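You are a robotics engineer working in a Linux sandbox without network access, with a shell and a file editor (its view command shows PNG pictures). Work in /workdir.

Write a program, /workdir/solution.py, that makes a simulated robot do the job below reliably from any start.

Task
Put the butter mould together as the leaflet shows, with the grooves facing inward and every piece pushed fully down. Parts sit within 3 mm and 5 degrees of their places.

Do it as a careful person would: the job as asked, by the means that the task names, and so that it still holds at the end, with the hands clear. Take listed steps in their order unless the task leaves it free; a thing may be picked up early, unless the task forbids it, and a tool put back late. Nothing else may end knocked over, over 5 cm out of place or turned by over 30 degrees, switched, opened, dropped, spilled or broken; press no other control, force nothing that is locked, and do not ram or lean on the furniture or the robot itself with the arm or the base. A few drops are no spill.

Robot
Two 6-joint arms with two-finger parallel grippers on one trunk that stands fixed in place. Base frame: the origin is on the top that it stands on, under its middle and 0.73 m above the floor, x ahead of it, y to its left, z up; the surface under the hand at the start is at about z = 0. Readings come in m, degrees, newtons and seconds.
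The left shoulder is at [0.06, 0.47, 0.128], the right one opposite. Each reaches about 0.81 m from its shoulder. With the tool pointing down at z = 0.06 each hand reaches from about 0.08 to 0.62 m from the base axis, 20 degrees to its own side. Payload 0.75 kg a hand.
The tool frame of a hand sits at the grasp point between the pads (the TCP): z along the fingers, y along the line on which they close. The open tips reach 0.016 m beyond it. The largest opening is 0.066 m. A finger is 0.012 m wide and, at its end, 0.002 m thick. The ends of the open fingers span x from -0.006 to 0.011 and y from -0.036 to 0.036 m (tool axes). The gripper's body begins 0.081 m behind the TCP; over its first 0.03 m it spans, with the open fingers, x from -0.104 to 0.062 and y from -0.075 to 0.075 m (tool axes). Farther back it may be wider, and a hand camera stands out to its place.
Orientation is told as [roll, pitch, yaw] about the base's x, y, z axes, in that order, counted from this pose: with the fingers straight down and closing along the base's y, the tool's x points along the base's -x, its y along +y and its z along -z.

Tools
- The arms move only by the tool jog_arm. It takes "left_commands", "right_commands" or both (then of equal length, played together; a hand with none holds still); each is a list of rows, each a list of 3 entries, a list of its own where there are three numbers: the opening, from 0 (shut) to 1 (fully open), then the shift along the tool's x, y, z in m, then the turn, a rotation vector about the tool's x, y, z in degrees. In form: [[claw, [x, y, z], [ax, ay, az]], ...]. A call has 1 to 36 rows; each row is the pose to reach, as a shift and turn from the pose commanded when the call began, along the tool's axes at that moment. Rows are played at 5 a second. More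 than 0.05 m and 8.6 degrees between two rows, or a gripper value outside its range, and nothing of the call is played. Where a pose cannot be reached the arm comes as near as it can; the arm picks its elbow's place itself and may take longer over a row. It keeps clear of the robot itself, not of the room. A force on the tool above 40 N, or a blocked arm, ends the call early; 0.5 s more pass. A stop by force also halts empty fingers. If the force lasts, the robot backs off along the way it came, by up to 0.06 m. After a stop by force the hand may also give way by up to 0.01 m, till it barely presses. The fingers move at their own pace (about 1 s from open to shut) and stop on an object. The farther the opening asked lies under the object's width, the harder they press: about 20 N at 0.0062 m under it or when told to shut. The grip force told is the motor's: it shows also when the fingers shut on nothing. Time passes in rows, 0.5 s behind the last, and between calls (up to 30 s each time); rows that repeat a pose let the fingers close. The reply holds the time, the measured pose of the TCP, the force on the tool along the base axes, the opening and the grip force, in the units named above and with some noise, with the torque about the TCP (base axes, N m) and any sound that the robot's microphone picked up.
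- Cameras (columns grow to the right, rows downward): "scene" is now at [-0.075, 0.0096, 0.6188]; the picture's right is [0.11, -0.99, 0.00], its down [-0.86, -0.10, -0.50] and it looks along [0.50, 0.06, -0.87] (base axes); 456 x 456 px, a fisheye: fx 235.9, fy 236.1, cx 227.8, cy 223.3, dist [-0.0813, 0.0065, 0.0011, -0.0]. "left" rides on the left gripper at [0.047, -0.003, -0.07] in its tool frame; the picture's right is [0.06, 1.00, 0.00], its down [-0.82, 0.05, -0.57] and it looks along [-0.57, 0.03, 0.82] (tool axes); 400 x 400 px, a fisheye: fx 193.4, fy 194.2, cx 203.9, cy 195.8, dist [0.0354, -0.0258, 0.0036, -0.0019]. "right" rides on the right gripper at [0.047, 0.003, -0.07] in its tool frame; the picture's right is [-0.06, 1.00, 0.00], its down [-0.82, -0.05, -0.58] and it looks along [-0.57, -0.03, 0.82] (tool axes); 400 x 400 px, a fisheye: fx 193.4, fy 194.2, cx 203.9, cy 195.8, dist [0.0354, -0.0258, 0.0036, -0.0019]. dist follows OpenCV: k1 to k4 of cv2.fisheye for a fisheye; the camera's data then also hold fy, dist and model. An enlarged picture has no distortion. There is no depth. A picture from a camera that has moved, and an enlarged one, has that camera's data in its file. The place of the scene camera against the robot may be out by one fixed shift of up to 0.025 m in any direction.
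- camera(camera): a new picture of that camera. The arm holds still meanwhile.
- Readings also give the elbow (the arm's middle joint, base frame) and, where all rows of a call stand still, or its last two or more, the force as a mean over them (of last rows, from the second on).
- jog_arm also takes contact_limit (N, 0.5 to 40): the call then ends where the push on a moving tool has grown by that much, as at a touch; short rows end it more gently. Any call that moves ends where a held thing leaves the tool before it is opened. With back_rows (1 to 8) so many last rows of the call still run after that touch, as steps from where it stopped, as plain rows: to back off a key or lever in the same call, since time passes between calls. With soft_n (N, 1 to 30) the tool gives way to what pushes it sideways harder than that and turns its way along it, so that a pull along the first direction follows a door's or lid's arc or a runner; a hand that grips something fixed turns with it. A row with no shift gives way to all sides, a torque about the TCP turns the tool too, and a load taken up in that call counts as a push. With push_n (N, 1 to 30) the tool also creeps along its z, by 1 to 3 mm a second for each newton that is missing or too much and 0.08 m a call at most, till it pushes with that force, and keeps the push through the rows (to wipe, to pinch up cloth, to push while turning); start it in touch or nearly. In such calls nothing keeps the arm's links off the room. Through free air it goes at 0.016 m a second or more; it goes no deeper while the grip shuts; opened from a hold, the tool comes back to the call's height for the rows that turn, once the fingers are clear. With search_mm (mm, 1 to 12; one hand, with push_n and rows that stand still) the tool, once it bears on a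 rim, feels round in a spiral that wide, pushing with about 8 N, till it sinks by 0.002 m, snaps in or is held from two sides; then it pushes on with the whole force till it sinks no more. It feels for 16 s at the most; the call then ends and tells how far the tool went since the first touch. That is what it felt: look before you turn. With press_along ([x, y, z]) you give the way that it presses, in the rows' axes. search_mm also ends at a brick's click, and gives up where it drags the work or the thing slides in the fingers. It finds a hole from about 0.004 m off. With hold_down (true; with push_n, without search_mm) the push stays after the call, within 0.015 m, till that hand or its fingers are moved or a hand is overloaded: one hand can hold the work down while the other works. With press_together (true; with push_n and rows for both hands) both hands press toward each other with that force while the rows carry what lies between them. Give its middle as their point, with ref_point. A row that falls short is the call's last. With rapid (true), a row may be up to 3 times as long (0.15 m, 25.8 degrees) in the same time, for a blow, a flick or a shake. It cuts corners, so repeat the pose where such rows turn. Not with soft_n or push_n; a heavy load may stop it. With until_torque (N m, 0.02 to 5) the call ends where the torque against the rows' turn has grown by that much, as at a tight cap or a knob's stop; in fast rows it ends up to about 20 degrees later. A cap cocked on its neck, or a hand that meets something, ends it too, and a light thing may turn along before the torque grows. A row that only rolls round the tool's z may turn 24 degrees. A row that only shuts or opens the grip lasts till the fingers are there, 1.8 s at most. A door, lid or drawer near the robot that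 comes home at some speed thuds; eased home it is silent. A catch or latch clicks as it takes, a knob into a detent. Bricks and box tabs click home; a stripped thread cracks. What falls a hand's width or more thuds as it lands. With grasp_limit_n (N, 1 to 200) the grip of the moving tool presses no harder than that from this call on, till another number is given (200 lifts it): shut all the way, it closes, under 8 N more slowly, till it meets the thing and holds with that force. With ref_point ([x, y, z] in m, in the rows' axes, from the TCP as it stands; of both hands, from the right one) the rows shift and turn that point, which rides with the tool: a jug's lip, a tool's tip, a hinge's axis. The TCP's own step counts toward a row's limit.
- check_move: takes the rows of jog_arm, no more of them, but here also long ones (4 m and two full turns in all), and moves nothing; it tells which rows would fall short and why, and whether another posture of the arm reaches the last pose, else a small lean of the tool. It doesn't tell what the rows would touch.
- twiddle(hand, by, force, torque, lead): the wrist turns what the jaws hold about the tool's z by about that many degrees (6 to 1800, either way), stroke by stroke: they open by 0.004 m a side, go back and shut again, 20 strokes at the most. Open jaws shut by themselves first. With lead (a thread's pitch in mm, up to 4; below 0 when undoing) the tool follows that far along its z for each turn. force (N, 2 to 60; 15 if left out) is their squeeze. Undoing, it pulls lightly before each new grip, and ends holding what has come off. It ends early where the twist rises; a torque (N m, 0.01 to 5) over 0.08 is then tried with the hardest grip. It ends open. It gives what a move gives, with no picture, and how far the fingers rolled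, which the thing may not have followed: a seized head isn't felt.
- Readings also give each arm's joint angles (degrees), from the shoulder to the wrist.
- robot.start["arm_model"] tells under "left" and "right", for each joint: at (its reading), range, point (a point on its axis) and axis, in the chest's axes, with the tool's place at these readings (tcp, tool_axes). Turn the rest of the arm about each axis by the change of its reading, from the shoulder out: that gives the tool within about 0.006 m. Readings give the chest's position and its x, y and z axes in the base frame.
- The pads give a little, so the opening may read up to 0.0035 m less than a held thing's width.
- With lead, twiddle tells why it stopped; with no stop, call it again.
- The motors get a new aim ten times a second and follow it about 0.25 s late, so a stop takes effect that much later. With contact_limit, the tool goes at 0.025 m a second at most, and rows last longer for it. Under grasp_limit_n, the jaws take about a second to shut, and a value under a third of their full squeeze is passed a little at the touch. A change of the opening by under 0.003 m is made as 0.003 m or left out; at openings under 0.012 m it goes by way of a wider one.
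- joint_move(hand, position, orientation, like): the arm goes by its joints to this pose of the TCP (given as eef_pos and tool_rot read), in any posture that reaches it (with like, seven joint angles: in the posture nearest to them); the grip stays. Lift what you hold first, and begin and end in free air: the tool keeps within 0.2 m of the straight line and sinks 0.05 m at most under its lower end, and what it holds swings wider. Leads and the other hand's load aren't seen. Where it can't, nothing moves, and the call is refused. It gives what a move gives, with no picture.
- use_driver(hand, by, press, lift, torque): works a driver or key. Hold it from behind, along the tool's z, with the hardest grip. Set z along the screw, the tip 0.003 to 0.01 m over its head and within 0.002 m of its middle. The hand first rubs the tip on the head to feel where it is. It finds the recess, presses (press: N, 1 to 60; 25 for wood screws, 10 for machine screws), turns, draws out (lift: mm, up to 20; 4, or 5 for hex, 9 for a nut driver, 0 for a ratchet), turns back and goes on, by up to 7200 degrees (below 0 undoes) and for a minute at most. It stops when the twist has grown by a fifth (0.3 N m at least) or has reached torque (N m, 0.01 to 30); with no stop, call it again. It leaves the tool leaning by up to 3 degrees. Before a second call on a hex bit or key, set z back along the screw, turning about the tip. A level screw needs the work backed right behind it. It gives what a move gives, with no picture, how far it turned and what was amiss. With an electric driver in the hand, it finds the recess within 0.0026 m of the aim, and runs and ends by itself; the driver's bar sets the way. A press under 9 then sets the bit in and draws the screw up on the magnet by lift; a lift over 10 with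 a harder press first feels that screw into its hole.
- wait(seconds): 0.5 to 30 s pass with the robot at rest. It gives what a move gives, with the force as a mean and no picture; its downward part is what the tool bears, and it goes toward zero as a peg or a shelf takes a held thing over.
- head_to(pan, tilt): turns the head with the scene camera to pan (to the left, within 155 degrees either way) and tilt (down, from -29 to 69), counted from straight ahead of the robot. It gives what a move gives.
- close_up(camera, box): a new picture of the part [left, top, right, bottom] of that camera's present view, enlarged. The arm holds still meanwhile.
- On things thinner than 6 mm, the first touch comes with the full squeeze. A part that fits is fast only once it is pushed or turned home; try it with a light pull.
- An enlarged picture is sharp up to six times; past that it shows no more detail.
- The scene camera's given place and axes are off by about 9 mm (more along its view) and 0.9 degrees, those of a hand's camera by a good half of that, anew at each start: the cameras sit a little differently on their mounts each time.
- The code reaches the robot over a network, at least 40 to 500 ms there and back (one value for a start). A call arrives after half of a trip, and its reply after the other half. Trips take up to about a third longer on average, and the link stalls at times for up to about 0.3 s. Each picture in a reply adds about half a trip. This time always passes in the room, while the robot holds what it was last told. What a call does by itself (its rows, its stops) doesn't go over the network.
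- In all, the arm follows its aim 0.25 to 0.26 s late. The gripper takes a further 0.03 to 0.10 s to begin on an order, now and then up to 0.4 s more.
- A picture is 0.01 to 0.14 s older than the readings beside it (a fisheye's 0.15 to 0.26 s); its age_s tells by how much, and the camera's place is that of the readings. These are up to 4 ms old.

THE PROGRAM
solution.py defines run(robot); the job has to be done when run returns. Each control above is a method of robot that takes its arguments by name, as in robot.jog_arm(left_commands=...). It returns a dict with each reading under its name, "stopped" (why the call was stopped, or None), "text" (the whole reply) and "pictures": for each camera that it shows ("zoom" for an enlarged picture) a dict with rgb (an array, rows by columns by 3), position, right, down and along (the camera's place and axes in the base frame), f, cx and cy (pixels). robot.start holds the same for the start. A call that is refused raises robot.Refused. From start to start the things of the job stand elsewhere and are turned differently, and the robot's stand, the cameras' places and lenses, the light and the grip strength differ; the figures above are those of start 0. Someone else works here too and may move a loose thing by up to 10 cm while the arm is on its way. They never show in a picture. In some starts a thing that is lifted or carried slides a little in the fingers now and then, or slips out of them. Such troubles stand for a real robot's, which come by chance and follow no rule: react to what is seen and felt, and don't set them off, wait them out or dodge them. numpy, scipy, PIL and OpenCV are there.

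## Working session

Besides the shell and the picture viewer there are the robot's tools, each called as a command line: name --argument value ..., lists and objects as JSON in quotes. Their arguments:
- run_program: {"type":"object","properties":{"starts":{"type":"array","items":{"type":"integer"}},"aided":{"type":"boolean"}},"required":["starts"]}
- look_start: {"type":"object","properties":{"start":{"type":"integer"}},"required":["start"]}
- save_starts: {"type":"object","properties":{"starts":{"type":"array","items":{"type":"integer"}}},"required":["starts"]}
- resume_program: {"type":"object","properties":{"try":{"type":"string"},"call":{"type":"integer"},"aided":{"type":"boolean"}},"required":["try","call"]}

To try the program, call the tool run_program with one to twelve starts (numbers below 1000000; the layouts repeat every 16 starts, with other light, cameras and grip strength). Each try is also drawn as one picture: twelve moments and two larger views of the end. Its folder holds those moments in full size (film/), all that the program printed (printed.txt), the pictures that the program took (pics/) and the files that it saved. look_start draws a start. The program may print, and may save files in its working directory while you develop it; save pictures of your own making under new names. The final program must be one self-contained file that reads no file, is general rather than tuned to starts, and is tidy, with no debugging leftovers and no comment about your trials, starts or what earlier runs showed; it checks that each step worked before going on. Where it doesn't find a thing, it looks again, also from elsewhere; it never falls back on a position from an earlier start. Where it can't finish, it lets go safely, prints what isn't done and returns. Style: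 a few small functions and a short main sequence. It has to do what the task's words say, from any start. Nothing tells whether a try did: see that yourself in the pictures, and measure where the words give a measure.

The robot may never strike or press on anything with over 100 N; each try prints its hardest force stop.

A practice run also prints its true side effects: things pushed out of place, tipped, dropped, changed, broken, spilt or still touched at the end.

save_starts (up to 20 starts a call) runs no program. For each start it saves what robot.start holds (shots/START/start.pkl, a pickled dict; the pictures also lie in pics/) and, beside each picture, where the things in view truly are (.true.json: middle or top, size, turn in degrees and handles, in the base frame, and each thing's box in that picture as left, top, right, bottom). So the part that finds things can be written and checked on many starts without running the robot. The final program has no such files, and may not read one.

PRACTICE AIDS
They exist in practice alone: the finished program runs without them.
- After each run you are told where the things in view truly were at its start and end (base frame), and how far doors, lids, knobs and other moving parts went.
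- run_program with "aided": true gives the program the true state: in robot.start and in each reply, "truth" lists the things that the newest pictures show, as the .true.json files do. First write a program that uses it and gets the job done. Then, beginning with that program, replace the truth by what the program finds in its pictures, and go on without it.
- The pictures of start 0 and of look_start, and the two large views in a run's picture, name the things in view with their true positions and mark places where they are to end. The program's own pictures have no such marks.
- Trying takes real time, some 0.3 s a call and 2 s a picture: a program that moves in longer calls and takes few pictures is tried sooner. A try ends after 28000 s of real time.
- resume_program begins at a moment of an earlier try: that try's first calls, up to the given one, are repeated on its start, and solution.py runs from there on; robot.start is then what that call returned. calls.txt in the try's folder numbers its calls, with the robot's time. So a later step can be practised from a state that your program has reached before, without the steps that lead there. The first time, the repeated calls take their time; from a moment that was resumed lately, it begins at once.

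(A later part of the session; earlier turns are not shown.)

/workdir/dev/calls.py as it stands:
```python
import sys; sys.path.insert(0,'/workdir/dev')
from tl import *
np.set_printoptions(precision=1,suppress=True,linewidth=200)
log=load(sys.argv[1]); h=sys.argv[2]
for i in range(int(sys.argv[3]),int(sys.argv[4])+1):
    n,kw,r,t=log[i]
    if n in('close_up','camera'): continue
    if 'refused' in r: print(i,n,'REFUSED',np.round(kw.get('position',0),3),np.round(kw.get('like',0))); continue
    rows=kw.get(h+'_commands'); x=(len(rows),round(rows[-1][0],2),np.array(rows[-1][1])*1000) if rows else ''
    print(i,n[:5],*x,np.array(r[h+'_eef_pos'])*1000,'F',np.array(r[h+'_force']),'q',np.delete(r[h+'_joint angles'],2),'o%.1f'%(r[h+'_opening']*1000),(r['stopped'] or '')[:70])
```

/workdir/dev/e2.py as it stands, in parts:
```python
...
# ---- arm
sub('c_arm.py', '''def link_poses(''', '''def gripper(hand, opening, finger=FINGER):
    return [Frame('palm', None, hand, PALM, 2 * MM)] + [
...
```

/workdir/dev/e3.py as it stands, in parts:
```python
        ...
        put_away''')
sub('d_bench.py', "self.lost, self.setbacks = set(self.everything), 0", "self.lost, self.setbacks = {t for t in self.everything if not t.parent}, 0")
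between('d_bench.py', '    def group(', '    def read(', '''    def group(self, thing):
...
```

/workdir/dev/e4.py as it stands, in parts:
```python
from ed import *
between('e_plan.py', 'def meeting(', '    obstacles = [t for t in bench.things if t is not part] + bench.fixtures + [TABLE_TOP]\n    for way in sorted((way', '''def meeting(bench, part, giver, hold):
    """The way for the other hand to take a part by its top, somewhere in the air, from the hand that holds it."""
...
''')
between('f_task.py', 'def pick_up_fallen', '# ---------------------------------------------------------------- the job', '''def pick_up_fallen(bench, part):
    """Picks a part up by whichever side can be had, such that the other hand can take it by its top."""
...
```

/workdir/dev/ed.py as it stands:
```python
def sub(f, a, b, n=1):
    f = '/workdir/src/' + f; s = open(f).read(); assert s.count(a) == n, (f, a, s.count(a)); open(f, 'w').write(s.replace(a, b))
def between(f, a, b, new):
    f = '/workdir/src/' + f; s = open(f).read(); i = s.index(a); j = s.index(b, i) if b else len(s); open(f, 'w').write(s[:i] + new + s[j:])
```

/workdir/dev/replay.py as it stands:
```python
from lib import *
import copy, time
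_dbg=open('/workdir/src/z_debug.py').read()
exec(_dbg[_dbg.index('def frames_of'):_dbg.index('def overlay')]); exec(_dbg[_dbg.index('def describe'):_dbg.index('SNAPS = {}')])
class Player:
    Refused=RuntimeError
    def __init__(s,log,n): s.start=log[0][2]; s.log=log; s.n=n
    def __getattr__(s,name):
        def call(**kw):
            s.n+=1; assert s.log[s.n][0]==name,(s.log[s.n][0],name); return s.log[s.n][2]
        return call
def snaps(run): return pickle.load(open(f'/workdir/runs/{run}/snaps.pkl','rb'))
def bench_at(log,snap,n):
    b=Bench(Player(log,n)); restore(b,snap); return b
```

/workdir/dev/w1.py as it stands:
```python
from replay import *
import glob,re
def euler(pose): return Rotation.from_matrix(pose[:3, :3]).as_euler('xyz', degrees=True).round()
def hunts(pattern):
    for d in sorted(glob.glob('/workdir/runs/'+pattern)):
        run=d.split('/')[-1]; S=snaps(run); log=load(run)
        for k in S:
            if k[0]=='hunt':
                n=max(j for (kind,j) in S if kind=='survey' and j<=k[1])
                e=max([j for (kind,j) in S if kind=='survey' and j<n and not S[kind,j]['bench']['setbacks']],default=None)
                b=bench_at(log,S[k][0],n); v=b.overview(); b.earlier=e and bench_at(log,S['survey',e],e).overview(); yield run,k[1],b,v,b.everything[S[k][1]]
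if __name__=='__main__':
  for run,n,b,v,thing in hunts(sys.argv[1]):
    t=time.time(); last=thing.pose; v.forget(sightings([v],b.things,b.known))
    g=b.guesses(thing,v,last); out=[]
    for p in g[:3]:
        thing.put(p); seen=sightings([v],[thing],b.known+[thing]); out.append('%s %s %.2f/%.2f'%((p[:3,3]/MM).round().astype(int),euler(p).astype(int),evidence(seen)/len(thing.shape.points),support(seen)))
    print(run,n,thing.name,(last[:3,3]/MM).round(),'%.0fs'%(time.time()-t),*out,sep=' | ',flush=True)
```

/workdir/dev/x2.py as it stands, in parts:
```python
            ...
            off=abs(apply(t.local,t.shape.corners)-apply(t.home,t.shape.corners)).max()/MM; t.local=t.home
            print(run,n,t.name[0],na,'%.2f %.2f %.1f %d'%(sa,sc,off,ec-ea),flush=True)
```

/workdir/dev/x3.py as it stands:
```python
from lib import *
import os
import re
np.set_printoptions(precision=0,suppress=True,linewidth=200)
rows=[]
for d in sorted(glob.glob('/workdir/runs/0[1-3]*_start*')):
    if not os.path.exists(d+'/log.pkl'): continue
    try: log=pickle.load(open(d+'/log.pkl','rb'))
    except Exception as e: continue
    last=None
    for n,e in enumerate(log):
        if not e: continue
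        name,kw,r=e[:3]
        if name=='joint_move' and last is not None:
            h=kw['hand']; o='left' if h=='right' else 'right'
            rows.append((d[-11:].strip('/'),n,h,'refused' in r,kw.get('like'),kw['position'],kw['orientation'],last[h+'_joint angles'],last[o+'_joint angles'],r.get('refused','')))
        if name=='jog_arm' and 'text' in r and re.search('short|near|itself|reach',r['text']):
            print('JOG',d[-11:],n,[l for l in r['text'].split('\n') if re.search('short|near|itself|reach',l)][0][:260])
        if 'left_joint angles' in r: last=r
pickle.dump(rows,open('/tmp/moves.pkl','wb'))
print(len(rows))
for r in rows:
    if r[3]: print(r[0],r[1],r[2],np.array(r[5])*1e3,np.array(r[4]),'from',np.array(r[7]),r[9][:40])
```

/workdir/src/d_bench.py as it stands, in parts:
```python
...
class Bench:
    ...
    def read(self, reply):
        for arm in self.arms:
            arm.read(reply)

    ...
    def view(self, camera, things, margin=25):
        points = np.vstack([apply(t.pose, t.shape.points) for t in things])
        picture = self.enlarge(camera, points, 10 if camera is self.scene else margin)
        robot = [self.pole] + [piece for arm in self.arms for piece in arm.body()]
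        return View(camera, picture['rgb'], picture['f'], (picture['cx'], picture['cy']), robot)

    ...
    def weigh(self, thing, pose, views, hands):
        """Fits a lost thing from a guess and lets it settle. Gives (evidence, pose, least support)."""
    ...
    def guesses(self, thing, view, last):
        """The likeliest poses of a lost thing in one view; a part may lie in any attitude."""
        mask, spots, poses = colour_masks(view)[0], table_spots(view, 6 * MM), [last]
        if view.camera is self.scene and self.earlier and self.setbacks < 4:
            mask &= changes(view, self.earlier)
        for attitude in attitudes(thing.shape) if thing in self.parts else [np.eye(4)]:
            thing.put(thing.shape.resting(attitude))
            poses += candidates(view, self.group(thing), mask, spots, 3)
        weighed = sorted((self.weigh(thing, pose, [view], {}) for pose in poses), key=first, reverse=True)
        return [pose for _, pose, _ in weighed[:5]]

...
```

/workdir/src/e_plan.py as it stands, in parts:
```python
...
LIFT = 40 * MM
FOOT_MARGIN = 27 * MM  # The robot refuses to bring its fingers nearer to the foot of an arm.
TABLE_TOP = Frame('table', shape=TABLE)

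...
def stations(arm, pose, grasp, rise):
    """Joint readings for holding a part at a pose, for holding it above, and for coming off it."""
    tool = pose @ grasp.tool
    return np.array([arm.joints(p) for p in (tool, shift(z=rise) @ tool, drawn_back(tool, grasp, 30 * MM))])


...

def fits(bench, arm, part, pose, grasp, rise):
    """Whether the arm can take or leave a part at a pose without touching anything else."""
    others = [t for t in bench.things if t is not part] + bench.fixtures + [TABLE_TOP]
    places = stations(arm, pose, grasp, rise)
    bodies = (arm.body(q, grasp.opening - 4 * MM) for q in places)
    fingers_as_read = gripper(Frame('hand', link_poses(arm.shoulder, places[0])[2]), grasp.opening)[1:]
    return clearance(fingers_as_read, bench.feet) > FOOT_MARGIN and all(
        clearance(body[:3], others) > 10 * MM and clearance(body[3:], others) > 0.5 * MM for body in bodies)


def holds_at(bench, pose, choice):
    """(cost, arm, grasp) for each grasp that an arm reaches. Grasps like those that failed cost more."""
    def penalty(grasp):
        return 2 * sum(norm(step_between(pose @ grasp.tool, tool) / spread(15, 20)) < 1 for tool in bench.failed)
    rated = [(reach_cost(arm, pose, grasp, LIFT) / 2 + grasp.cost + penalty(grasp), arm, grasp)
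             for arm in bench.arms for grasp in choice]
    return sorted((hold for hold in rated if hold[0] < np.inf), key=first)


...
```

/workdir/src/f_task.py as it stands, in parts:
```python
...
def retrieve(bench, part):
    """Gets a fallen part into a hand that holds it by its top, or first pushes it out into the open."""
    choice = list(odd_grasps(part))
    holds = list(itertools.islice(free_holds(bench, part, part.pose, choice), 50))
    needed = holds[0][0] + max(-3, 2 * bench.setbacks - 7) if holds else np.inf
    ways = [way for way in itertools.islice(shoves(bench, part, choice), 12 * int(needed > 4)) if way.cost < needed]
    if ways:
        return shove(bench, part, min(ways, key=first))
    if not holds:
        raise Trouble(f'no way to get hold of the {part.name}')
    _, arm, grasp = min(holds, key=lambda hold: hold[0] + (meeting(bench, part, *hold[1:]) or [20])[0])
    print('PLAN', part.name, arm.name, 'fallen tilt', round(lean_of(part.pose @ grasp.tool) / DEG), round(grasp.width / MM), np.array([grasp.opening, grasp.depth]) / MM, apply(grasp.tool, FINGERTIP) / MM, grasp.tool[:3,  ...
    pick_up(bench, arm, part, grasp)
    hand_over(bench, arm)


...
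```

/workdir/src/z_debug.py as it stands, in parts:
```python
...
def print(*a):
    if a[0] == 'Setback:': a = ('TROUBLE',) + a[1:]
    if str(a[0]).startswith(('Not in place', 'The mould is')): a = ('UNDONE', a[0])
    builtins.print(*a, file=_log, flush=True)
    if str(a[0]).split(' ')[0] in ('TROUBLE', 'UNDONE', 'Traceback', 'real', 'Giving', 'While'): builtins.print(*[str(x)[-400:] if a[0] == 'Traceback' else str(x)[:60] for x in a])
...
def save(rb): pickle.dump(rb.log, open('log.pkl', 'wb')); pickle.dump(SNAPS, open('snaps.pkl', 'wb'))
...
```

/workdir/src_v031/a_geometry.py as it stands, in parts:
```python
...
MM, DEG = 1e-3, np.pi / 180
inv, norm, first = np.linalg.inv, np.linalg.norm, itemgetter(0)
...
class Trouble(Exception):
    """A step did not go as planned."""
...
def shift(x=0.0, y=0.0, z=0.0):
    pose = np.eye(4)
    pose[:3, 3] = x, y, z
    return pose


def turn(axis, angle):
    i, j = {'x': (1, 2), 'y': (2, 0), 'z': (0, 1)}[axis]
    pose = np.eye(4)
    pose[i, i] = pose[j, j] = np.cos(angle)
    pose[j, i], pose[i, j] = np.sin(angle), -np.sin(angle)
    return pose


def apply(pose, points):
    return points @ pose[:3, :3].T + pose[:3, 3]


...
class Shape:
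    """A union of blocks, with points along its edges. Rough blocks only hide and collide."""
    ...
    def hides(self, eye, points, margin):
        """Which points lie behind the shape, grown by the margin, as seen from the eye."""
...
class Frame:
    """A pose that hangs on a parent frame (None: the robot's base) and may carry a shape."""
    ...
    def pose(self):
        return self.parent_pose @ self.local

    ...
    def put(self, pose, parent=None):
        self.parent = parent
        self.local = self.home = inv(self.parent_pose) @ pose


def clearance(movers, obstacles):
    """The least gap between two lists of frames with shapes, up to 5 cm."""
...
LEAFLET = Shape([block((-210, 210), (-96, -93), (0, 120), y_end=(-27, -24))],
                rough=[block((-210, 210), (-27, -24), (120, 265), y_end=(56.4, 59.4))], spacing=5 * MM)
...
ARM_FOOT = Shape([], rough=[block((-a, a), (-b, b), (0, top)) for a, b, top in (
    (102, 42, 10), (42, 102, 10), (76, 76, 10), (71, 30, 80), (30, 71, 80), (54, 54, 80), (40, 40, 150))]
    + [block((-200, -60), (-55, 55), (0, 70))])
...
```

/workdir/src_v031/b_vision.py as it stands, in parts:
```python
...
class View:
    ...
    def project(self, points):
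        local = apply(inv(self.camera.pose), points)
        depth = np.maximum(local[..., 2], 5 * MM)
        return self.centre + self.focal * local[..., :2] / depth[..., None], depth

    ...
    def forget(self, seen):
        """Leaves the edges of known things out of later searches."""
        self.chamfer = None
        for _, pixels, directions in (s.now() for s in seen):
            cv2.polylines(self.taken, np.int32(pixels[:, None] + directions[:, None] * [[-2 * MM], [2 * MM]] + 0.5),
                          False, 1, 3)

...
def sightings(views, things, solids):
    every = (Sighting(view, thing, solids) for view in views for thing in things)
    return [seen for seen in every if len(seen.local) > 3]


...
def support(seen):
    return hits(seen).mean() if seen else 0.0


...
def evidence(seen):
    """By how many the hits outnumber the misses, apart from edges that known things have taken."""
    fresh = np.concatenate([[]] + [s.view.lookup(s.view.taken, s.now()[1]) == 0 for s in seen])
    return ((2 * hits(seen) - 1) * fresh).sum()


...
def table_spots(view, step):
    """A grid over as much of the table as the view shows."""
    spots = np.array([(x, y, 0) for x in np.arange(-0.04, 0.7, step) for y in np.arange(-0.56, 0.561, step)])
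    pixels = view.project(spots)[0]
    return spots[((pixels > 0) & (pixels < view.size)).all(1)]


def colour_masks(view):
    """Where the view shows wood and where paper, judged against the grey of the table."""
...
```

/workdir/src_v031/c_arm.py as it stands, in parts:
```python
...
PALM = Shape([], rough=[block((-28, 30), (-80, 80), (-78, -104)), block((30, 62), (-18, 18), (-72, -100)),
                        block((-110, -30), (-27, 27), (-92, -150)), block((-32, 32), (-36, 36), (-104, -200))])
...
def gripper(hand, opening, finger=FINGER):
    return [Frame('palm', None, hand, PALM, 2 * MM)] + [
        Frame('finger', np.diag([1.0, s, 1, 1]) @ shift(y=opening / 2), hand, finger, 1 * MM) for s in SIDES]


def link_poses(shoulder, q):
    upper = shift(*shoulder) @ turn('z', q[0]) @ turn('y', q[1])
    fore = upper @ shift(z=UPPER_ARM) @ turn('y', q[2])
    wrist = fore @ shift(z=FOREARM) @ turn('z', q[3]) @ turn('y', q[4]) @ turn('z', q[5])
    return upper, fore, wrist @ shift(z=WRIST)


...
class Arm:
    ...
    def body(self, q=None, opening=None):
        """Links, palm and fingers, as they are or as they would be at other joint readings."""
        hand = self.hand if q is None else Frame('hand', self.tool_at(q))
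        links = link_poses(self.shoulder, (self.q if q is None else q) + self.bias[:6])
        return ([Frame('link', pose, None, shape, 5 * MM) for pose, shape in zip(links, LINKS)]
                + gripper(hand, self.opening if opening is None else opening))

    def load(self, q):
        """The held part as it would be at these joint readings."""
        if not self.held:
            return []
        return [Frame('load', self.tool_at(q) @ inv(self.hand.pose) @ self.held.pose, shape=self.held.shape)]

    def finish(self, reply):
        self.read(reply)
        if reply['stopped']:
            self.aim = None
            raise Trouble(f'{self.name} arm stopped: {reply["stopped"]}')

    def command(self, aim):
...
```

```bash
cd /workdir/dev; grep -n -m12 -A12 "^PLAN long board" ../runs/035_start66/debug.txt | cut -c1-220 | head -14; python calls.py 035_start66 left 40 66 | cut -c1-200; cat ../src/b_vision.py
```

```text
7:PLAN long board left 1.8 tilt 30 [ 0.26 -0.14  0.02]
8-    look 41: scene r 670/0.80 e 171/0.94 e 170/0.94 l 394/0.92 l 371/0.93 | left r 304/0.85 e 144/0.95 e 41/0.98 l 187/0.93 l 312/0.75  moved 
9-  pick [ -0.31   9.48 -28.01  -0.11  -0.26  -0.08]
10-   arrive 0 [ 0.57 -0.12 -0.5   0.12  0.15  0.44] 0.41
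11-    look 46: scene r 620/0.80 e 171/0.94 e 170/0.93 l 330/0.93 l 342/0.94 | left r 276/0.92 e 132/0.95 l 160/0.93 l 174/0.95  moved 
12-  pick [-0.34 -0.4   0.79  0.06 -0.14 -0.41]
13-  closed 0.0133 31.4 [ -7.79 -13.75  -5.24   2.77  -0.54  -4.75]
14-  lifted 0.9576271186440678 [ 4.16  0.86  3.35 -0.98  0.14 -0.11]
15-    look 65: scene b 705/0.81 l 223/0.87 | left b 372/0.92 l 152/0.95 | right b 868/0.86 l 293/0.84  moved 
16-  hover [ 0.88  5.93 22.06  0.77  0.21  0.13] goal [ 0.  0.  0. -0.  0. -0.]
17-   arrive 0 [-0.62  3.8  -6.82  0.85  0.33 -0.26] 7.67
18-   arrive 1 [-0.31  1.09 -2.08  0.53  0.1   0.02] 2.69
19-   arrive 2 [ 0.18  0.51 -3.51  0.34 -0.15 -0.  ] 1.58
--
40 joint [101.9 292.3 182.2] F [ 3.1 -0.9  3.5] q [ 52.1 -50.4 141.9  23.7  71.4 118.4] o32.0 
41 joint [ 99.7 292.1 110.8] F [-0.9 -2.1  3.3] q [ 52.2 -46.8 154.4  27.5  57.5 110.5] o32.0 
42 wait [100.  292.4 109. ] F [0.1 1.1 1.3] q [ 52.1 -46.3 154.5  27.4  57.4 110.4] o32.0 
45 joint [106.8 276.4  96.3] F [1.3 0.1 3.5] q [ 54.4 -40.3 154.6  28.9  50.6 110. ] o32.0 
46 joint [104.  275.5  84.5] F [ 0.5 -0.1  2.9] q [ 55.1 -38.6 156.4  30.7  47.5 107.4] o32.0 
47 wait [103.9 275.6  84. ] F [ 0.7 -0.4  4.2] q [ 55.1 -38.6 156.5  30.8  47.4 107.3] o32.0 
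50 jog_a 10 0.48 [-0.2  0.8 39.5] [ 98.7 258.   51.6] F [1.2 0.4 3. ] q [ 61.1 -29.1 159.   37.2  34.6 103.3] o32.0 
51 jog_a 2 0.48 [-0.2 -0.8  1.6] [ 98.9 258.3  51.2] F [2.2 0.7 1.2] q [ 61.3 -29.  159.   36.8  34.4 104.2] o32.0 
52 jog_a 2 0.48 [ 2.5 -3.6  0.3] [101.8 257.7  50.1] F [1.5 1.5 2. ] q [ 61.3 -28.7 159.   36.4  33.5 104.9] o32.0 
53 jog_a 2 0.48 [-0.7  1.1 -0.9] [104.1 257.9  50.9] F [ 1.8 -4.8  0. ] q [ 60.5 -29.1 159.2  36.8  33.4 105.1] o32.0 
54 jog_a 2 0.0 [ -3.1 -11.5  -2.2] [111.8 260.5  50.6] F [-3.3 -1.4  0.2] q [ 58.6 -29.2 159.3  36.2  33.4 106. ] o13.3 
55 joint [112.2 260.2  50.8] F [ 1.6  0.5 -0.2] q [ 58.5 -29.2 159.3  36.3  33.3 105.5] o13.3 
56 jog_a 5 0.0 [ 22.1  -4.5 -37.7] [113.6 260.1  90.3] F [ 0.9  0.9 -4.9] q [ 58.6 -36.3 153.9  27.5  43.7 116.7] o13.3 
58 joint [112.7 260.3 159.5] F [-1.3 -1.4 -4.6] q [ 58.7 -42.8 143.2  21.9  59.3 125.7] o13.3 
59 joint [181.  145.8 207.4] F [-3.8  4.7 -3.6] q [ 65.2 -16.4 114.5   8.7  59.8  33.9] o13.3 
60 joint [232.    9.7 211.6] F [-1.   0.5  0. ] q [ 70.7   9.   85.5  -3.5  59.9 -59.4] o13.3 
61 joint [ 255.  -113.5  149.3] F [ 2.  -7.8 -0.4] q [  75.9   35.5   57.8  -15.8   59.6 -152. ] o13.3 
62 joint [ 251.7 -131.7  111.3] F [-0.4 -1.7  1.3] q [  76.2   39.4   58.4  -15.6   53.6 -152.9] o13.3 
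63 joint [ 251.7 -131.9  110.6] F [ 0.  -0.6  1.7] q [  76.3   39.5   58.5  -15.6   53.5 -152.9] o13.3 
64 joint [ 251.3 -131.6  110. ] F [ 0.4 -0.7  1.6] q [  76.3   39.5   58.5  -15.6   53.5 -152.9] o13.3 
65 joint [ 251.2 -131.5  109.6] F [-0.6  1.2  1. ] q [  76.3   39.5   58.5  -15.6   53.5 -152.9] o13.3 
66 wait [ 251.3 -131.5  108.2] F [-1.   3.8 -0.4] q [  76.3   39.6   58.5  -15.6   53.5 -152.9] o13.3 


# ---------------------------------------------------------------- fitting shapes to pictures

class View:
    """An undistorted picture, the frame of its camera, and the pieces of the robot that may hide things in it."""

    def __init__(self, camera, image, focal, centre, robot):
        self.camera, self.focal, self.centre, self.robot = camera, focal, np.array(centre), robot
        self.image = cv2.GaussianBlur(np.float32(image), (0, 0), 0.7)
        self.size = np.array(image.shape[1::-1])
        changes = norm(np.diff(self.image[::4], axis=1), axis=2)
        self.grain = np.percentile(changes[changes > 0], 40)
        self.chamfer, self.taken = None, np.zeros(image.shape[:2], np.uint8)

    def project(self, points):
        local = apply(inv(self.camera.pose), points)
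        depth = np.maximum(local[..., 2], 5 * MM)
        return self.centre + self.focal * local[..., :2] / depth[..., None], depth

    def slopes(self, points):
        """How the pixels of these points move as the points move."""
        pixels, depth = self.project(points)
        axes = self.camera.pose[:3, :3].T
        return (self.focal * axes[:2] - (pixels - self.centre)[:, :, None] * axes[2]) / depth[:, None, None]

    def contrast(self, brightness):
        """The least change per pixel that counts as an edge."""
        return np.maximum(0.025 * (brightness + 40), 2.6 * self.grain)

    def lookup(self, table, pixels, *layer):
        index = np.clip(pixels + 0.5, 0, self.size - 1).astype(int)
        return table[(*layer, index[..., 1], index[..., 0])]

    def forget(self, seen):
        """Leaves the edges of known things out of later searches."""
        self.chamfer = None
        for _, pixels, directions in (s.now() for s in seen):
            cv2.polylines(self.taken, np.int32(pixels[:, None] + directions[:, None] * [[-2 * MM], [2 * MM]] + 0.5),
                          False, 1, 3)

    def edge_distance(self, pixels, directions):
        """Pixels to the nearest edge that runs about the same way."""
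        if self.chamfer is None:
            dx, dy = (cv2.Sobel(self.image, -1, *order) / self.contrast(self.image) for order in ((1, 0), (0, 1)))
            edges = cv2.Canny(np.int16(dx * 10), np.int16(dy * 10), 60, 120, L2gradient=True) > 255 * self.taken
            doubled = np.arctan2(2 * (dx * dy).sum(2), (dx * dx - dy * dy).sum(2))
            self.chamfer = np.array([
                cv2.distanceTransform(np.uint8(~edges | (np.cos(doubled - k * np.pi / 6) < 0.85)), cv2.DIST_L2, 3)
                for k in range(12)])
        layer = np.round(np.arctan2(directions[..., 0], -directions[..., 1]) * 12 / np.pi).astype(int) % 12
        return self.lookup(self.chamfer, pixels, layer)

    def edge_offset(self, pixels, normals, reach):
        """Offset along each normal to the likeliest edge within reach, or NaN."""
        steps = np.arange(-reach - 1, reach + 1.1, 0.5)
        line = pixels[:, None] + normals[:, None] * steps[:, None]
        beside = normals[:, None, ::-1] * [1.5, -1.5]
        profile = sum(cv2.remap(self.image, np.float32(line + k * beside), None, cv2.INTER_CUBIC,
                                borderMode=cv2.BORDER_REPLICATE) for k in (-1, 0, 1)) / 3
        slope = norm(profile[:, 2:] - profile[:, :-2], axis=2) / self.contrast(profile.mean((1, 2)))[:, None]
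        before, here, after = slope[:, :-2], slope[:, 1:-1], slope[:, 2:]
        merit = np.minimum(here, 4) * np.exp(-1.4 * (steps[2:-2] / reach) ** 2)
        merit *= (here > before) & (here >= after) & (here > 1)
        best = np.arange(len(pixels)), merit.argmax(1)
        fine = (before - after)[best] / np.minimum((before - 2 * here + after)[best], -1e-6) / 4
        return np.where(merit[best] > 0, steps[2:-2][best[1]] + fine, np.nan)


def normals_of(directions):
    return directions[:, ::-1] * [1, -1] / norm(directions, axis=1, keepdims=True)


class Sighting:
    """The edge points of one thing that nothing hides in one view."""

    def __init__(self, view, thing, solids):
        self.view, self.thing = view, thing
        self.local, self.tangents = thing.shape.points, thing.shape.tangents
        points, pixels, directions = self.now()
        shown = np.flatnonzero((pixels > 4).all(1) & (pixels < view.size - 5).all(1)
                               & (norm(directions, axis=1) > 0.3 * view.focal / view.project(points)[1]))
        for solid in solids + view.robot:
            if len(shown):
                back, margin = inv(solid.pose), -0.03 * MM if solid is thing else solid.margin
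                eye = apply(back, view.camera.pose[:3, 3])
                shown = shown[~solid.shape.hides(eye, apply(back, points[shown]), margin)]
        self.local, self.tangents = self.local[shown], self.tangents[shown]

    def now(self):
        """The points in the room, their pixels and their edges' directions in the picture."""
        pose = self.thing.pose
        points = apply(pose, self.local)
        directions = np.einsum('nij,nj->ni', self.view.slopes(points), self.tangents @ pose[:3, :3].T)
        return points, self.view.project(points)[0], directions

    def motion(self, frame, points):
        """How the pixels move as the frame is nudged."""
        sign = (frame in self.thing.chain) - (frame in self.view.camera.chain)
        if not sign:
            return np.zeros((len(points), 2, 6))
        axes = frame.parent_pose[:3, :3]
        slopes = sign * self.view.slopes(points) @ axes
        return np.concatenate([slopes, np.cross(((points - frame.pose[:3, 3]) @ axes)[:, None], slopes)], 2)

    def errors(self, reach):
        """Points, normals, pixel offsets to the picture's edges, and the offsets' expected size."""
        points, pixels, directions = self.now()
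        normals = normals_of(directions)
        noise = np.hypot(0.4, 0.2 * MM * self.view.focal / self.view.project(points)[1])
        return points, normals, self.view.edge_offset(pixels, normals, reach), noise


def sightings(views, things, solids):
    every = (Sighting(view, thing, solids) for view in views for thing in things)
    return [seen for seen in every if len(seen.local) > 3]


def hits(seen):
    """Which of the visible edge points lie on edges in the pictures."""
    return np.concatenate([[]] + [abs(offset) < 2 * noise for _, _, offset, noise in (s.errors(3) for s in seen)])


def support(seen):
    return hits(seen).mean() if seen else 0.0


def belied(seen):
    """Whether enough of the things is visible to tell that they are not there."""
    shown = hits(seen)
    return shown.sum() < 0.45 * len(shown) - 8


def evidence(seen):
    """By how many the hits outnumber the misses, apart from edges that known things have taken."""
    fresh = np.concatenate([[]] + [s.view.lookup(s.view.taken, s.now()[1]) == 0 for s in seen])
    return ((2 * hits(seen) - 1) * fresh).sum()


class Fit:
    """Frames {frame: sigma} that are moved about their present poses till edges match the pictures."""

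    def __init__(self, free):
        self.frames, self.sigma = list(free), np.concatenate(list(free.values()))
        self.expected, self.doubt, self.seen = self.poses(), np.eye(len(self.sigma)), []

    def poses(self):
        return [frame.local for frame in self.frames]

    def restore(self, poses):
        for frame, pose in zip(self.frames, poses):
            frame.local = pose

    def moved(self):
        return np.concatenate([step_between(*pair) for pair in zip(self.expected, self.poses())]) / self.sigma

    def move(self, change):
        for frame, step in zip(self.frames, (change * self.sigma).reshape(-1, 6)):
            frame.local = nudged(frame.local, step)

    def motion(self, seen, points):
        return np.concatenate([seen.motion(frame, points) for frame in self.frames], 2) * self.sigma

    def search(self, seen, width):
        """Tries many poses within the doubt that is left, and takes the one whose edges match best."""
        basis = width * np.linalg.cholesky(self.doubt)
        points, pixels, directions = zip(*(s.now() for s in seen))
        motion = np.concatenate([self.motion(*pair) for pair in zip(seen, points)]) @ basis
        pixels, directions = np.vstack(pixels), np.vstack(directions)
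        across = np.einsum('ni,nij->nj', normals_of(directions), motion)
        power, axes = (a[..., :-8:-1] for a in np.linalg.eigh(across.T @ across / len(across)))
        leverage = np.cumsum(((across @ axes) ** 2 / (abs(power) + 0.5)).sum(1) + 1)
        chosen = np.searchsorted(leverage, np.linspace(0, leverage[-1], 250, endpoint=False))
        cuts = np.searchsorted(chosen, np.cumsum([len(p) for p in points])[:-1])
        pixels, directions, motion = pixels[chosen], directions[chosen], np.float32(motion[chosen] @ axes)
        power = ((across[chosen] @ axes) ** 2).mean(0)
        count = int(np.clip(150 * np.prod(np.sqrt(1 + power / 16)), 300, 6000))
        guesses = np.r_[np.zeros((1, len(power))), RANDOM.normal(size=(count, len(power)))]
        for blur in (8, 5, 3, 2):
            places = np.split(pixels + np.tensordot(np.float32(guesses), motion, (1, 2)), cuts, 1)
            misses = np.hstack([s.view.edge_distance(*pair)
                                for s, *pair in zip(seen, places, np.split(directions, cuts))])
            cost = np.minimum(misses, blur).mean(1) / blur + 0.003 * (guesses ** 2).sum(1)
            best = guesses[np.argsort(cost)[:max(4, count * blur // 800)]]
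            scatter = RANDOM.normal(size=(30 * len(best), len(power))) / np.sqrt(3 + power / (0.3 * blur) ** 2)
            guesses = np.r_[best, np.repeat(best, 30, 0) + scatter]
        self.move(basis @ axes @ best[0])

    def refine(self, seen, reaches=(4, 3, 2, 2)):
        """Robust least squares on the offsets to the nearest edges."""
        for reach in reaches:
            rows, wanted = [np.empty((0, len(self.sigma)))], [[]]
            for s in seen:
                points, normals, offset, noise = s.errors(reach)
                good = np.isfinite(offset)
                rows.append((np.einsum('ni,nij->nj', normals, self.motion(s, points)) / noise[:, None])[good])
                wanted.append((offset / noise)[good])
            rows, wanted, moved = np.vstack(rows), np.concatenate(wanted), self.moved()
            change = np.zeros(len(self.sigma))
            for _ in range(5):
                weighted = rows.T * 0.2 / (1 + ((wanted - rows @ change) / (0.5 * reach)) ** 2)
                self.doubt = inv(weighted @ rows + np.eye(len(self.sigma)))
                change = self.doubt @ (weighted @ wanted - moved)
            self.move(change)

    def solve(self, views, things, solids, widths=(1,)):
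        """Takes in more of what is seen, once for each width of search, and keeps the best outcome."""
        start, outcomes = (self.poses(), self.doubt), []
        for width in widths:
            self.restore(start[0])
            self.doubt, shown = start[1], sightings(views, things, solids)
            for scale in (1.3 * width, 0.6):
                if shown:
                    self.search(shown, scale)
                    shown = sightings(views, things, solids)
            seen = self.seen + shown
            self.refine(seen)
            outcomes.append((evidence(seen) - (self.moved() ** 2).sum(), self.poses(), self.doubt, seen))
        _, poses, self.doubt, self.seen = max(outcomes, key=lambda outcome: outcome[0])
        self.restore(poses)
        return self.seen


# ---------------------------------------------------------------- finding things on the table

def mosaic(pictures, focal=620.0):
    """Joins enlarged pictures of one camera, evening out their exposure. Gives (image, focal length, centre)."""
    scales = [focal / p['f'] for p in pictures]
    starts = np.array([[-p['cx'] * k, -p['cy'] * k] for p, k in zip(pictures, scales)])
    ends = starts + [[(len(p['rgb']) - 1) * k] for p, k in zip(pictures, scales)]
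    origin = starts.min(0)
    size = tuple(int(n) for n in ends.max(0) - origin)
    canvas = np.full((size[1], size[0], 3), np.nan, np.float32)
    for picture, k, start in zip(pictures, scales, starts - origin):
        tile = cv2.warpAffine(np.float32(picture['rgb']), np.c_[k * np.eye(2), start], size,
                              borderValue=[np.nan] * 3)
        gains = (canvas / (tile + 1e-3))[np.isfinite(canvas + tile).all(2)]
        canvas = np.where(np.isnan(canvas), tile * (np.median(gains, 0) if len(gains) else 1), canvas)
    return np.where(np.isnan(canvas), np.nanmedian(canvas, (0, 1)), canvas), focal, -origin


def table_spots(view, step):
    """A grid over as much of the table as the view shows."""
    spots = np.array([(x, y, 0) for x in np.arange(-0.04, 0.7, step) for y in np.arange(-0.56, 0.561, step)])
    pixels = view.project(spots)[0]
    return spots[((pixels > 0) & (pixels < view.size)).all(1)]


def colour_masks(view):
    """Where the view shows wood and where paper, judged against the grey of the table."""
    table = table_spots(view, 20 * MM)
    tone = np.log(cv2.GaussianBlur(view.image, (0, 0), 1) + 8)
    samples = view.lookup(tone, view.project(table)[0])
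    cool = samples[:, 0] - samples[:, 2]
    tone -= np.median(samples[cool < np.percentile(cool, 25) + 0.15], 0)
    warmth = tone[..., 0] - tone[..., 2]
    labels = cv2.connectedComponents(cv2.dilate(np.uint8(warmth > 0.2), np.ones((7, 7))))[1]
    on_table = np.bincount(labels.ravel(), silhouette(view, table).ravel()) / np.bincount(labels.ravel())
    return (warmth > 0.2) & (on_table[labels] > 0.6), (tone[..., 2] > 0.45) & (warmth < 0.3)


def changes(view, earlier):
    """Where a view differs from an earlier one of the same camera, and just round that."""
    old = cv2.warpAffine(earlier.image, np.c_[np.eye(2), view.centre - earlier.centre], tuple(view.size))
    ratio = cv2.GaussianBlur(np.log((view.image + 10) / (old + 10)), (0, 0), 1.2)
    return cv2.dilate(np.uint8(norm(ratio - np.median(ratio, (0, 1)), axis=2) > 0.15), np.ones((15, 15))) > 0


def silhouette(view, points, canvas=None):
    canvas = np.zeros(view.size[::-1], np.uint8) if canvas is None else canvas
    return cv2.fillConvexPoly(canvas, cv2.convexHull(np.int32(view.project(points)[0].clip(-9999, 9999))), 1)


def candidates(view, group, mask, spots, count):
    """Poses, best first, that lay the top edges of a group of things within the mask and on edges."""
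    points = np.vstack([apply(t.pose, t.shape.points) for t in group])
    tangents = np.vstack([t.shape.tangents @ t.pose[:3, :3].T for t in group])
    on_top = ~np.any([t.shape.hides(apply(inv(t.pose), np.array([0, 0, 1.0])), apply(inv(t.pose), points), t.margin)
                      for t in group], 0)
    points, tangents, mask = points[on_top], tangents[on_top], cv2.dilate(np.uint8(mask), np.ones((7, 7)))
    spots = spots[view.lookup(mask, view.project(spots + points.mean(0) * [0, 0, 1])[0]) > 0]
    few, some = (np.linspace(0, len(points) - 1, n).astype(int) for n in (16, 120))
    found = []
    for yaw in np.arange(0, 360, 5) * DEG:
        turned, along = (apply(turn('z', yaw), a) for a in (points, tangents))
        near = spots[view.lookup(mask, view.project(spots[:, None] + turned[few])[0]).mean(1) > 0.8]
        pixels = view.project(near[:, None] + turned[some])[0]
        directions = view.project(near[:, None] + turned[some] + along[some] * MM)[0] - pixels
        cost = np.minimum(view.edge_distance(pixels, directions), 6).mean(1) - 6 * view.lookup(mask, pixels).mean(1)
        found += [(cost[i], yaw, near[i]) for i in np.argsort(cost)[:count]]
    kept = []
    for _, yaw, spot in sorted(found, key=lambda f: f[0]):
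        if len(kept) < count and all(norm(spot - s) > 12 * MM or np.cos(yaw - y) < 0.97 for y, s in kept):
            kept.append((yaw, spot))
    return [shift(*spot) @ turn('z', yaw) @ group[0].pose for yaw, spot in kept]
```

View /workdir/runs/035_start66/survey_111.jpg

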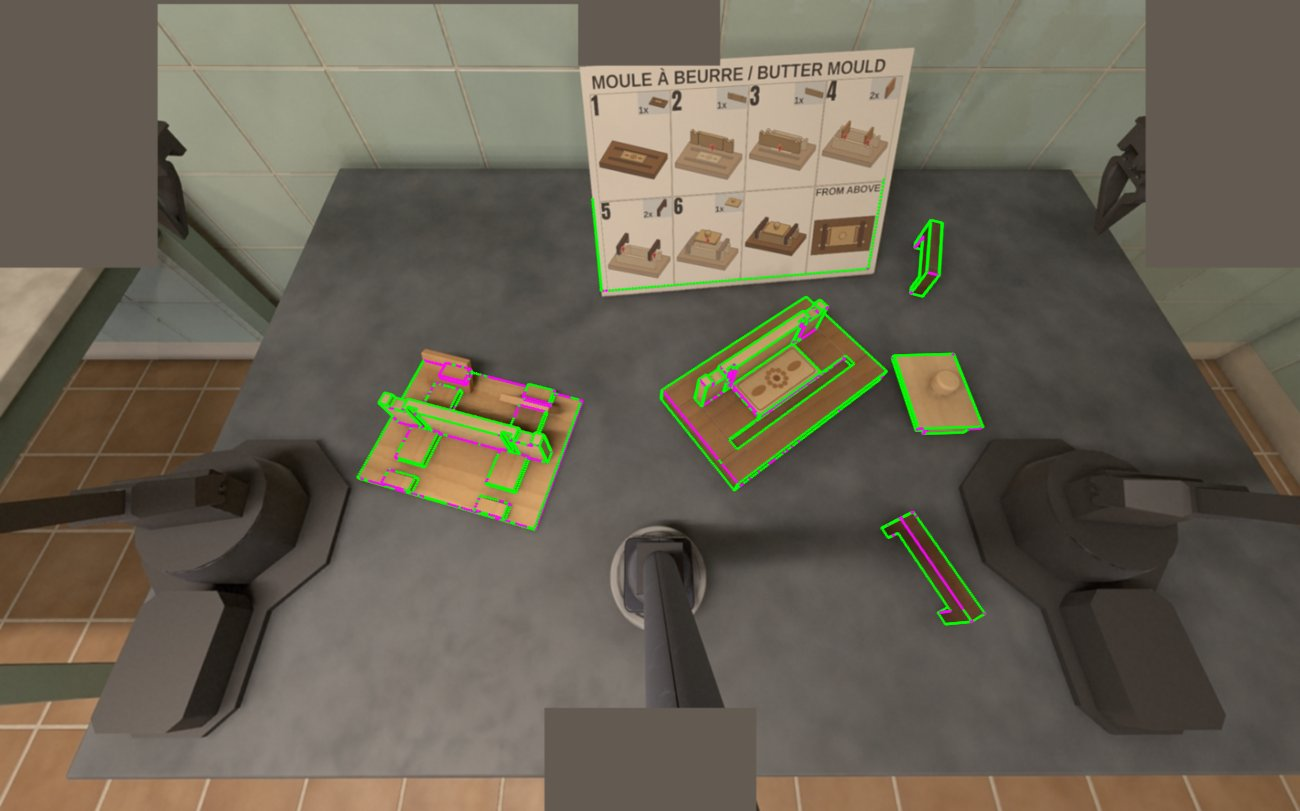

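```bash
cd /workdir/dev; python - <<'E'
import pickle,numpy as np
np.set_printoptions(precision=1,suppress=True,linewidth=200)
log=pickle.load(open('/workdir/runs/035_start66/log.pkl','rb'))
for n in range(45,57):
    name,kw,r=log[n][:3]
    if name in('jog_arm','joint_move'):
        print(n,name,[np.r_[np.array(x[1])*1e3,x[2]] for x in kw['left_commands'][::max(1,len(kw['left_commands'])-1)]] if name=='jog_arm' else (np.array(kw['position'])*1e3,np.array(kw['like'])),[l for l in r['text'].split('\n') if not l.startswith(('left_','right_','chest','head','time'))])
E
OMP_NUM_THREADS=1 python x3.py 2>&1 | grep JOG | cut -c1-230 | tail -40
```

```text
45 joint_move (array([106.8, 274.6,  97.3]), array([ 54.5, -40.3,   0. , 154.5,  29.2,  50.4, 109.5])) []
46 joint_move (array([103.2, 274. ,  85.2]), array([ 55.5, -38.6,   0. , 156.3,  30.7,  47.5, 107.1])) []
50 jog_arm [array([-0.3, -0.5, -0.1,  0.1, -0. , -0.2]), array([-0.2,  0.8, 39.5,  0.1, -0.1, -0.1])] ["left joints allow a turn about the tool's z of: [280.0, -10.0]"]
51 jog_arm [array([-1.3, -2.6, -0.6,  0.4, -0. , -1.2]), array([-0.2, -0.8,  1.6,  0.4, -0. , -1.2])] ["left joints allow a turn about the tool's z of: [280.0, -10.0]"]
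52 jog_arm [array([ 0.9, -5.5, -1.8,  0.8,  0.2, -0.6]), array([ 2.5, -3.6,  0.3,  0.8,  0.2, -0.6])] ["left joints allow a turn about the tool's z of: [280.0, -10.0]"]
53 jog_arm [array([-3. , -3.1, -2.2,  0.9,  0.2, -0.9]), array([-0.7,  1.1, -0.9,  0.9,  0.2, -0.9])] ["left hand out of reach, approached as far as the arm can: row 2 (row 2: the arm would meet the robot's body; short by 0.004 m and 0.0 degrees)", "left joints allow a turn about the tool's z of: [280.0, -10.0]"]
54 jog_arm [array([ -3.1, -11.5,  -2.2,   1.4,  -0.1,  -2.5]), array([ -3.1, -11.5,  -2.2,   1.4,  -0.1,  -2.5])] ["left joints allow a turn about the tool's z of: [280.0, -70.0]"]
55 joint_move (array([113.6, 256.6,  54.6]), array([ 58.7, -29.5,   0. , 158.7,  36.2,  33.4, 106. ])) []
56 jog_arm [array([ 3. , -3.2, -2.4,  0.6,  0.5, -0.1]), array([ 22.1,  -4.5, -37.7,   0.6,   0.5,  -0.1])] ["left joints allow a turn about the tool's z of: [290.0, -50.0]"]
JOG 022_start23 645 right hand out of reach, approached as far as the arm can: row 5 (row 5: the arm would meet the robot's body; short by 0.007 m and 0.0 degrees)
JOG 028_start30 447 right hand out of reach, approached as far as the arm can: row 5 (row 5: the arm would meet the robot's body; short by 0.006 m and 0.0 degrees)
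JOG 031_start53 183 left hand out of reach, approached as far as the arm can: row 3 (row 3: the arm would meet the robot's body; short by 0.007 m and 0.0 degrees)
JOG 035_start66 53 left hand out of reach, approached as far as the arm can: row 2 (row 2: the arm would meet the robot's body; short by 0.004 m and 0.0 degrees)
```

```bash
cd /workdir/dev; cat > y3.py <<'E'
from lib import *
np.set_printoptions(precision=1,suppress=True,linewidth=200)
F=[Frame('f',shift(.06,.47),shape=ARM_FOOT)]
def show(run,ns,h='left'):
    log=pickle.load(open(f'/workdir/runs/{run}/log.pkl','rb')); F=[Frame('f',shift(.06,.47 if h=='left' else -.47),shape=ARM_FOOT)]
    for n in ns:
        r=log[n][2]; T=shift(*r[h+'_eef_pos']); T[:3,:3]=Rotation.from_euler('xyz',r[h+'_tool_rot'],degrees=True).as_matrix()@np.diag([-1.,1,-1])
        g=gripper(Frame('h',T),r[h+'_opening']); sh=F[0].pose[:3,3]
        parts=[Shape([],rough=[c.reshape(2,2,2,3)]) for c in PALM.corners]
        print(run,n,'fingers %.0f'%(clearance(g[1:],F)*1e3),'palm',[round(1e3*clearance([Frame('p',T,shape=s)],F)) for s in parts],np.array(r[h+'_joint angles']),'x.radial %.2f'%(T[:3,0]@((T[:3,3]-sh)*[1,1,0])/norm((T[:3,3]-sh)[:2])))
show('035_start66',(47,50,51,52,53,54)); show('020_start18',(53,)); show('031_start50',(52,)); show('022_start23',(645,),'right'); show('028_start30',(447,),'right'); show('031_start53',(183,))
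E
OMP_NUM_THREADS=1 python y3.py; grep -h "^  closed" ../runs/03[015]*/debug.txt | tr -d '[]' | awk '{print ($5<0?-$5:$5)}' | sort -n | awk '{a[NR]=$1} END{print NR,a[int(NR*.5)],a[int(NR*.9)],a[int(NR*.97)],a[NR-3],a[NR-2],a[NR-1],a[NR]}'
```

```text
035_start66 47 fingers 50 palm [45, 50, 23, 50] [ 55.1 -38.6   0.  156.5  30.8  47.4 107.3] x.radial 0.74
035_start66 50 fingers 42 palm [45, 50, 11, 49] [ 61.1 -29.1   0.  159.   37.2  34.6 103.3] x.radial 0.76
035_start66 51 fingers 43 palm [46, 50, 11, 49] [ 61.3 -29.    0.  159.   36.8  34.4 104.2] x.radial 0.76
035_start66 52 fingers 42 palm [47, 50, 11, 48] [ 61.3 -28.7   0.  159.   36.4  33.5 104.9] x.radial 0.76
035_start66 53 fingers 43 palm [47, 50, 10, 48] [ 60.5 -29.1   0.  159.2  36.8  33.4 105.1] x.radial 0.76
035_start66 54 fingers 46 palm [47, 50, 10, 48] [ 58.6 -29.2   0.  159.3  36.2  33.4 106. ] x.radial 0.77
020_start18 53 fingers 46 palm [45, 50, 12, 50] [ 62.5 -29.7   0.  159.   36.1  34.1 104.6] x.radial 0.75
031_start50 52 fingers 46 palm [45, 50, 12, 50] [ 62.  -29.9   0.  159.1  36.   34.3 104.6] x.radial 0.75
022_start23 645 fingers 26 palm [25, 50, 50, 50] [ 98.3 -28.3   0.  153.1 -20.2  62.7 -64.9] x.radial 0.16
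028_start30 447 fingers 23 palm [15, 50, 50, 48] [ 17.6 -29.    0.  152.6  21.9  61.7  63.9] x.radial 0.16
031_start53 183 fingers 23 palm [19, 50, 50, 50] [ -14.3  -16.3    0.   152.5   30.9   58.8 -127.9] x.radial -0.20
201 0.52 1.24 1.53 2.04 2.15 3.12 13.75
```

```bash
cd /workdir/dev; python - <<'E'
from ed import *
sub('e_plan.py','''FOOT_MARGIN = 27 * MM  # The robot refuses to bring its fingers nearer to the foot of an arm.
''','')
between('e_plan.py','def fits(','def holds_at(','''def clear_of_feet(bench, arm, q, opening):
    """Whether the robot, which goes by its readings, lets a gripper come this near to the foot of an arm."""
    palm, *fingers = gripper(Frame('hand', link_poses(arm.shoulder, q)[2]), opening)
    return clearance([palm], bench.feet) > 15 * MM and clearance(fingers, bench.feet) > 27 * MM


def fits(bench, arm, part, pose, grasp, rise):
    """Whether the arm can take or leave a part at a pose without touching anything else."""
    others = [t for t in bench.things if t is not part] + bench.fixtures + [TABLE_TOP]
    places = stations(arm, pose, grasp, rise)
    bodies = (arm.body(q, grasp.opening - 4 * MM) for q in places)
    return clear_of_feet(bench, arm, places[0], grasp.opening) and all(
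        clearance(body[:3], others) > 10 * MM and clearance(body[3:], others) > 0.5 * MM for body in bodies)


''')
sub('c_arm.py','''        self.read(reply)
        if reply['stopped']:
''','''        self.read(reply)
        if 'out of reach' in reply['text']:
            self.aim, self.lag = self.q - self.droop, np.zeros(6)
        if reply['stopped']:
''')
sub('d_bench.py','''        mask, spots, poses = colour_masks(view)[0], table_spots(view, 6 * MM), [last]
        if view.camera''','''        mask, spots, back = colour_masks(view)[0], table_spots(view, 6 * MM), inv(self.leaflet.pose)
        poses = [last @ turn('x', lean * DEG) for lean in (0, -18, 18)]
        if self.leaflet in self.known:
            spots = spots[~LEAFLET.hides(apply(back, view.camera.pose[:3, 3]), apply(back, spots), 0)]
        if view.camera''')
sub('f_task.py','''    if not holds:
        raise Trouble(f'no way''','''    if not holds:
        bench.lost.add(part)
        raise Trouble(f'no way''')
E
./build.sh; cat > y4.py <<'E'
from w1 import *
import resource
print('rss',resource.getrusage(0).ru_maxrss/1e3)
for run,n,b,v,thing in hunts(sys.argv[1]):
    print('rss',resource.getrusage(0).ru_maxrss/1e3)
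    t=time.time(); last=thing.pose; v.forget(sightings([v],b.things,b.known))
    g=b.guesses(thing,v,last); out=[]
    for p in g[:5]:
        thing.put(p); seen=sightings([v],[thing],b.known+[thing]); out.append('%s %s %.2f/%.2f'%((p[:3,3]/MM).round().astype(int),euler(p).astype(int),evidence(seen)/len(thing.shape.points),support(seen)))
    print(run,n,thing.name,(last[:3,3]/MM).round(),'%.0fs'%(time.time()-t),*out,sep=' | ',flush=True)
    print('rss',resource.getrusage(0).ru_maxrss/1e3)
E
OMP_NUM_THREADS=1 python y4.py 035_start66
```

```text
1789 ../solution.py
rss 90.488
rss 270.172
035_start66 | 117 | end board | [198. 155.   6.] | 80s | [ 212 -142   56] [-23  50 -97] 0.39/0.80 | [ 213 -125   94] [158  43 110] 0.27/0.72 | [ 210 -175   52] [ 32  40 111] 0.38/0.79 | [ 211 -142   56] [-23  49 -97] 0.38/0.78 | [ 209 -175   53] [ 32  41 110] 0.38/0.80
rss 419.156
rss 419.156
035_start66 | 134 | end board | [229. 270.   6.] | 79s | [ 226 -146  100] [-161   30  -45] 0.44/0.78 | [ 211 -142   57] [-24  50 -98] 0.42/0.78 | [ 211 -142   56] [-24  49 -98] 0.42/0.78 | [ 241 -151   69] [-52  70  75] 0.41/0.75 | [ 228 -180   87] [156  50 -96] 0.40/0.77
rss 518.052
```

```bash
cd /workdir/dev; cat > y5.py <<'E'
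from w1 import *
for run,n,b,v,thing in hunts(sys.argv[1]):
    last=thing.pose; v.forget(sightings([v],b.things,b.known))
    for lean in (0,-10,10,-18,18,-25,25):
        e,p,s=b.weigh(thing,last@turn('x',lean*DEG),[v],{})
        print(n,lean,(p[:3,3]/MM).round(),euler(p),'%.2f %.2f'%(e/170,s))
    if n==117:
        p=shift(.198,.153,.007); p[:3,:3]=Rotation.from_euler('xyz',[20,0,-106],degrees=True).as_matrix(); e,p,s=b.weigh(thing,p,[v],{}); print('true',(p[:3,3]/MM).round(),euler(p),'%.2f %.2f'%(e/170,s))
    thing.put(last)
    c=v.project(b.rack.pose[:3,3])[0].astype(int); Image.fromarray(cv2.resize(np.uint8(v.image[c[1]-130:c[1]+100,c[0]-140:c[0]+140].clip(0,255)),None,fx=3,fy=3,interpolation=cv2.INTER_CUBIC)).save('/tmp/r.png')
E
sed -i '1a from PIL import Image' y5.py; OMP_NUM_THREADS=1 python y5.py 035_start66
```

```text
117 0 [199. 152.   7.] [  21.   -1. -105.] 0.16 0.90
117 -10 [177. 166.  18.] [  -0.    9. -101.] -0.16 0.53
117 10 [198. 152.   7.] [  20.   -1. -106.] 0.29 0.94
117 -18 [178. 145.  15.] [  -6.    2. -103.] -0.22 0.45
117 18 [198. 152.   7.] [  20.   -1. -106.] 0.26 0.88
117 -25 [171. 143.  15.] [  -2.   -0. -103.] -0.09 0.56
117 25 [200. 151.   8.] [  23.   -2. -106.] 0.12 0.87
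true [198. 152.   7.] [  21.   -2. -106.] 0.40 0.92
134 0 [227. 271.   7.] [ -22.    0. -105.] 0.28 0.73
134 -10 [227. 271.   7.] [ -23.   -0. -105.] 0.46 0.82
134 10 [230. 265.  14.] [ -11.   -0. -105.] 0.25 0.61
134 -18 [227. 272.   6.] [ -23.   -0. -104.] 0.46 0.82
134 18 [205. 265.  16.] [  17.    7. -112.] -0.22 0.36
134 -25 [227. 272.   6.] [ -24.   -1. -104.] 0.43 0.80
134 25 [251. 251.  16.] [  13.   11. -102.] 0.08 0.58
```

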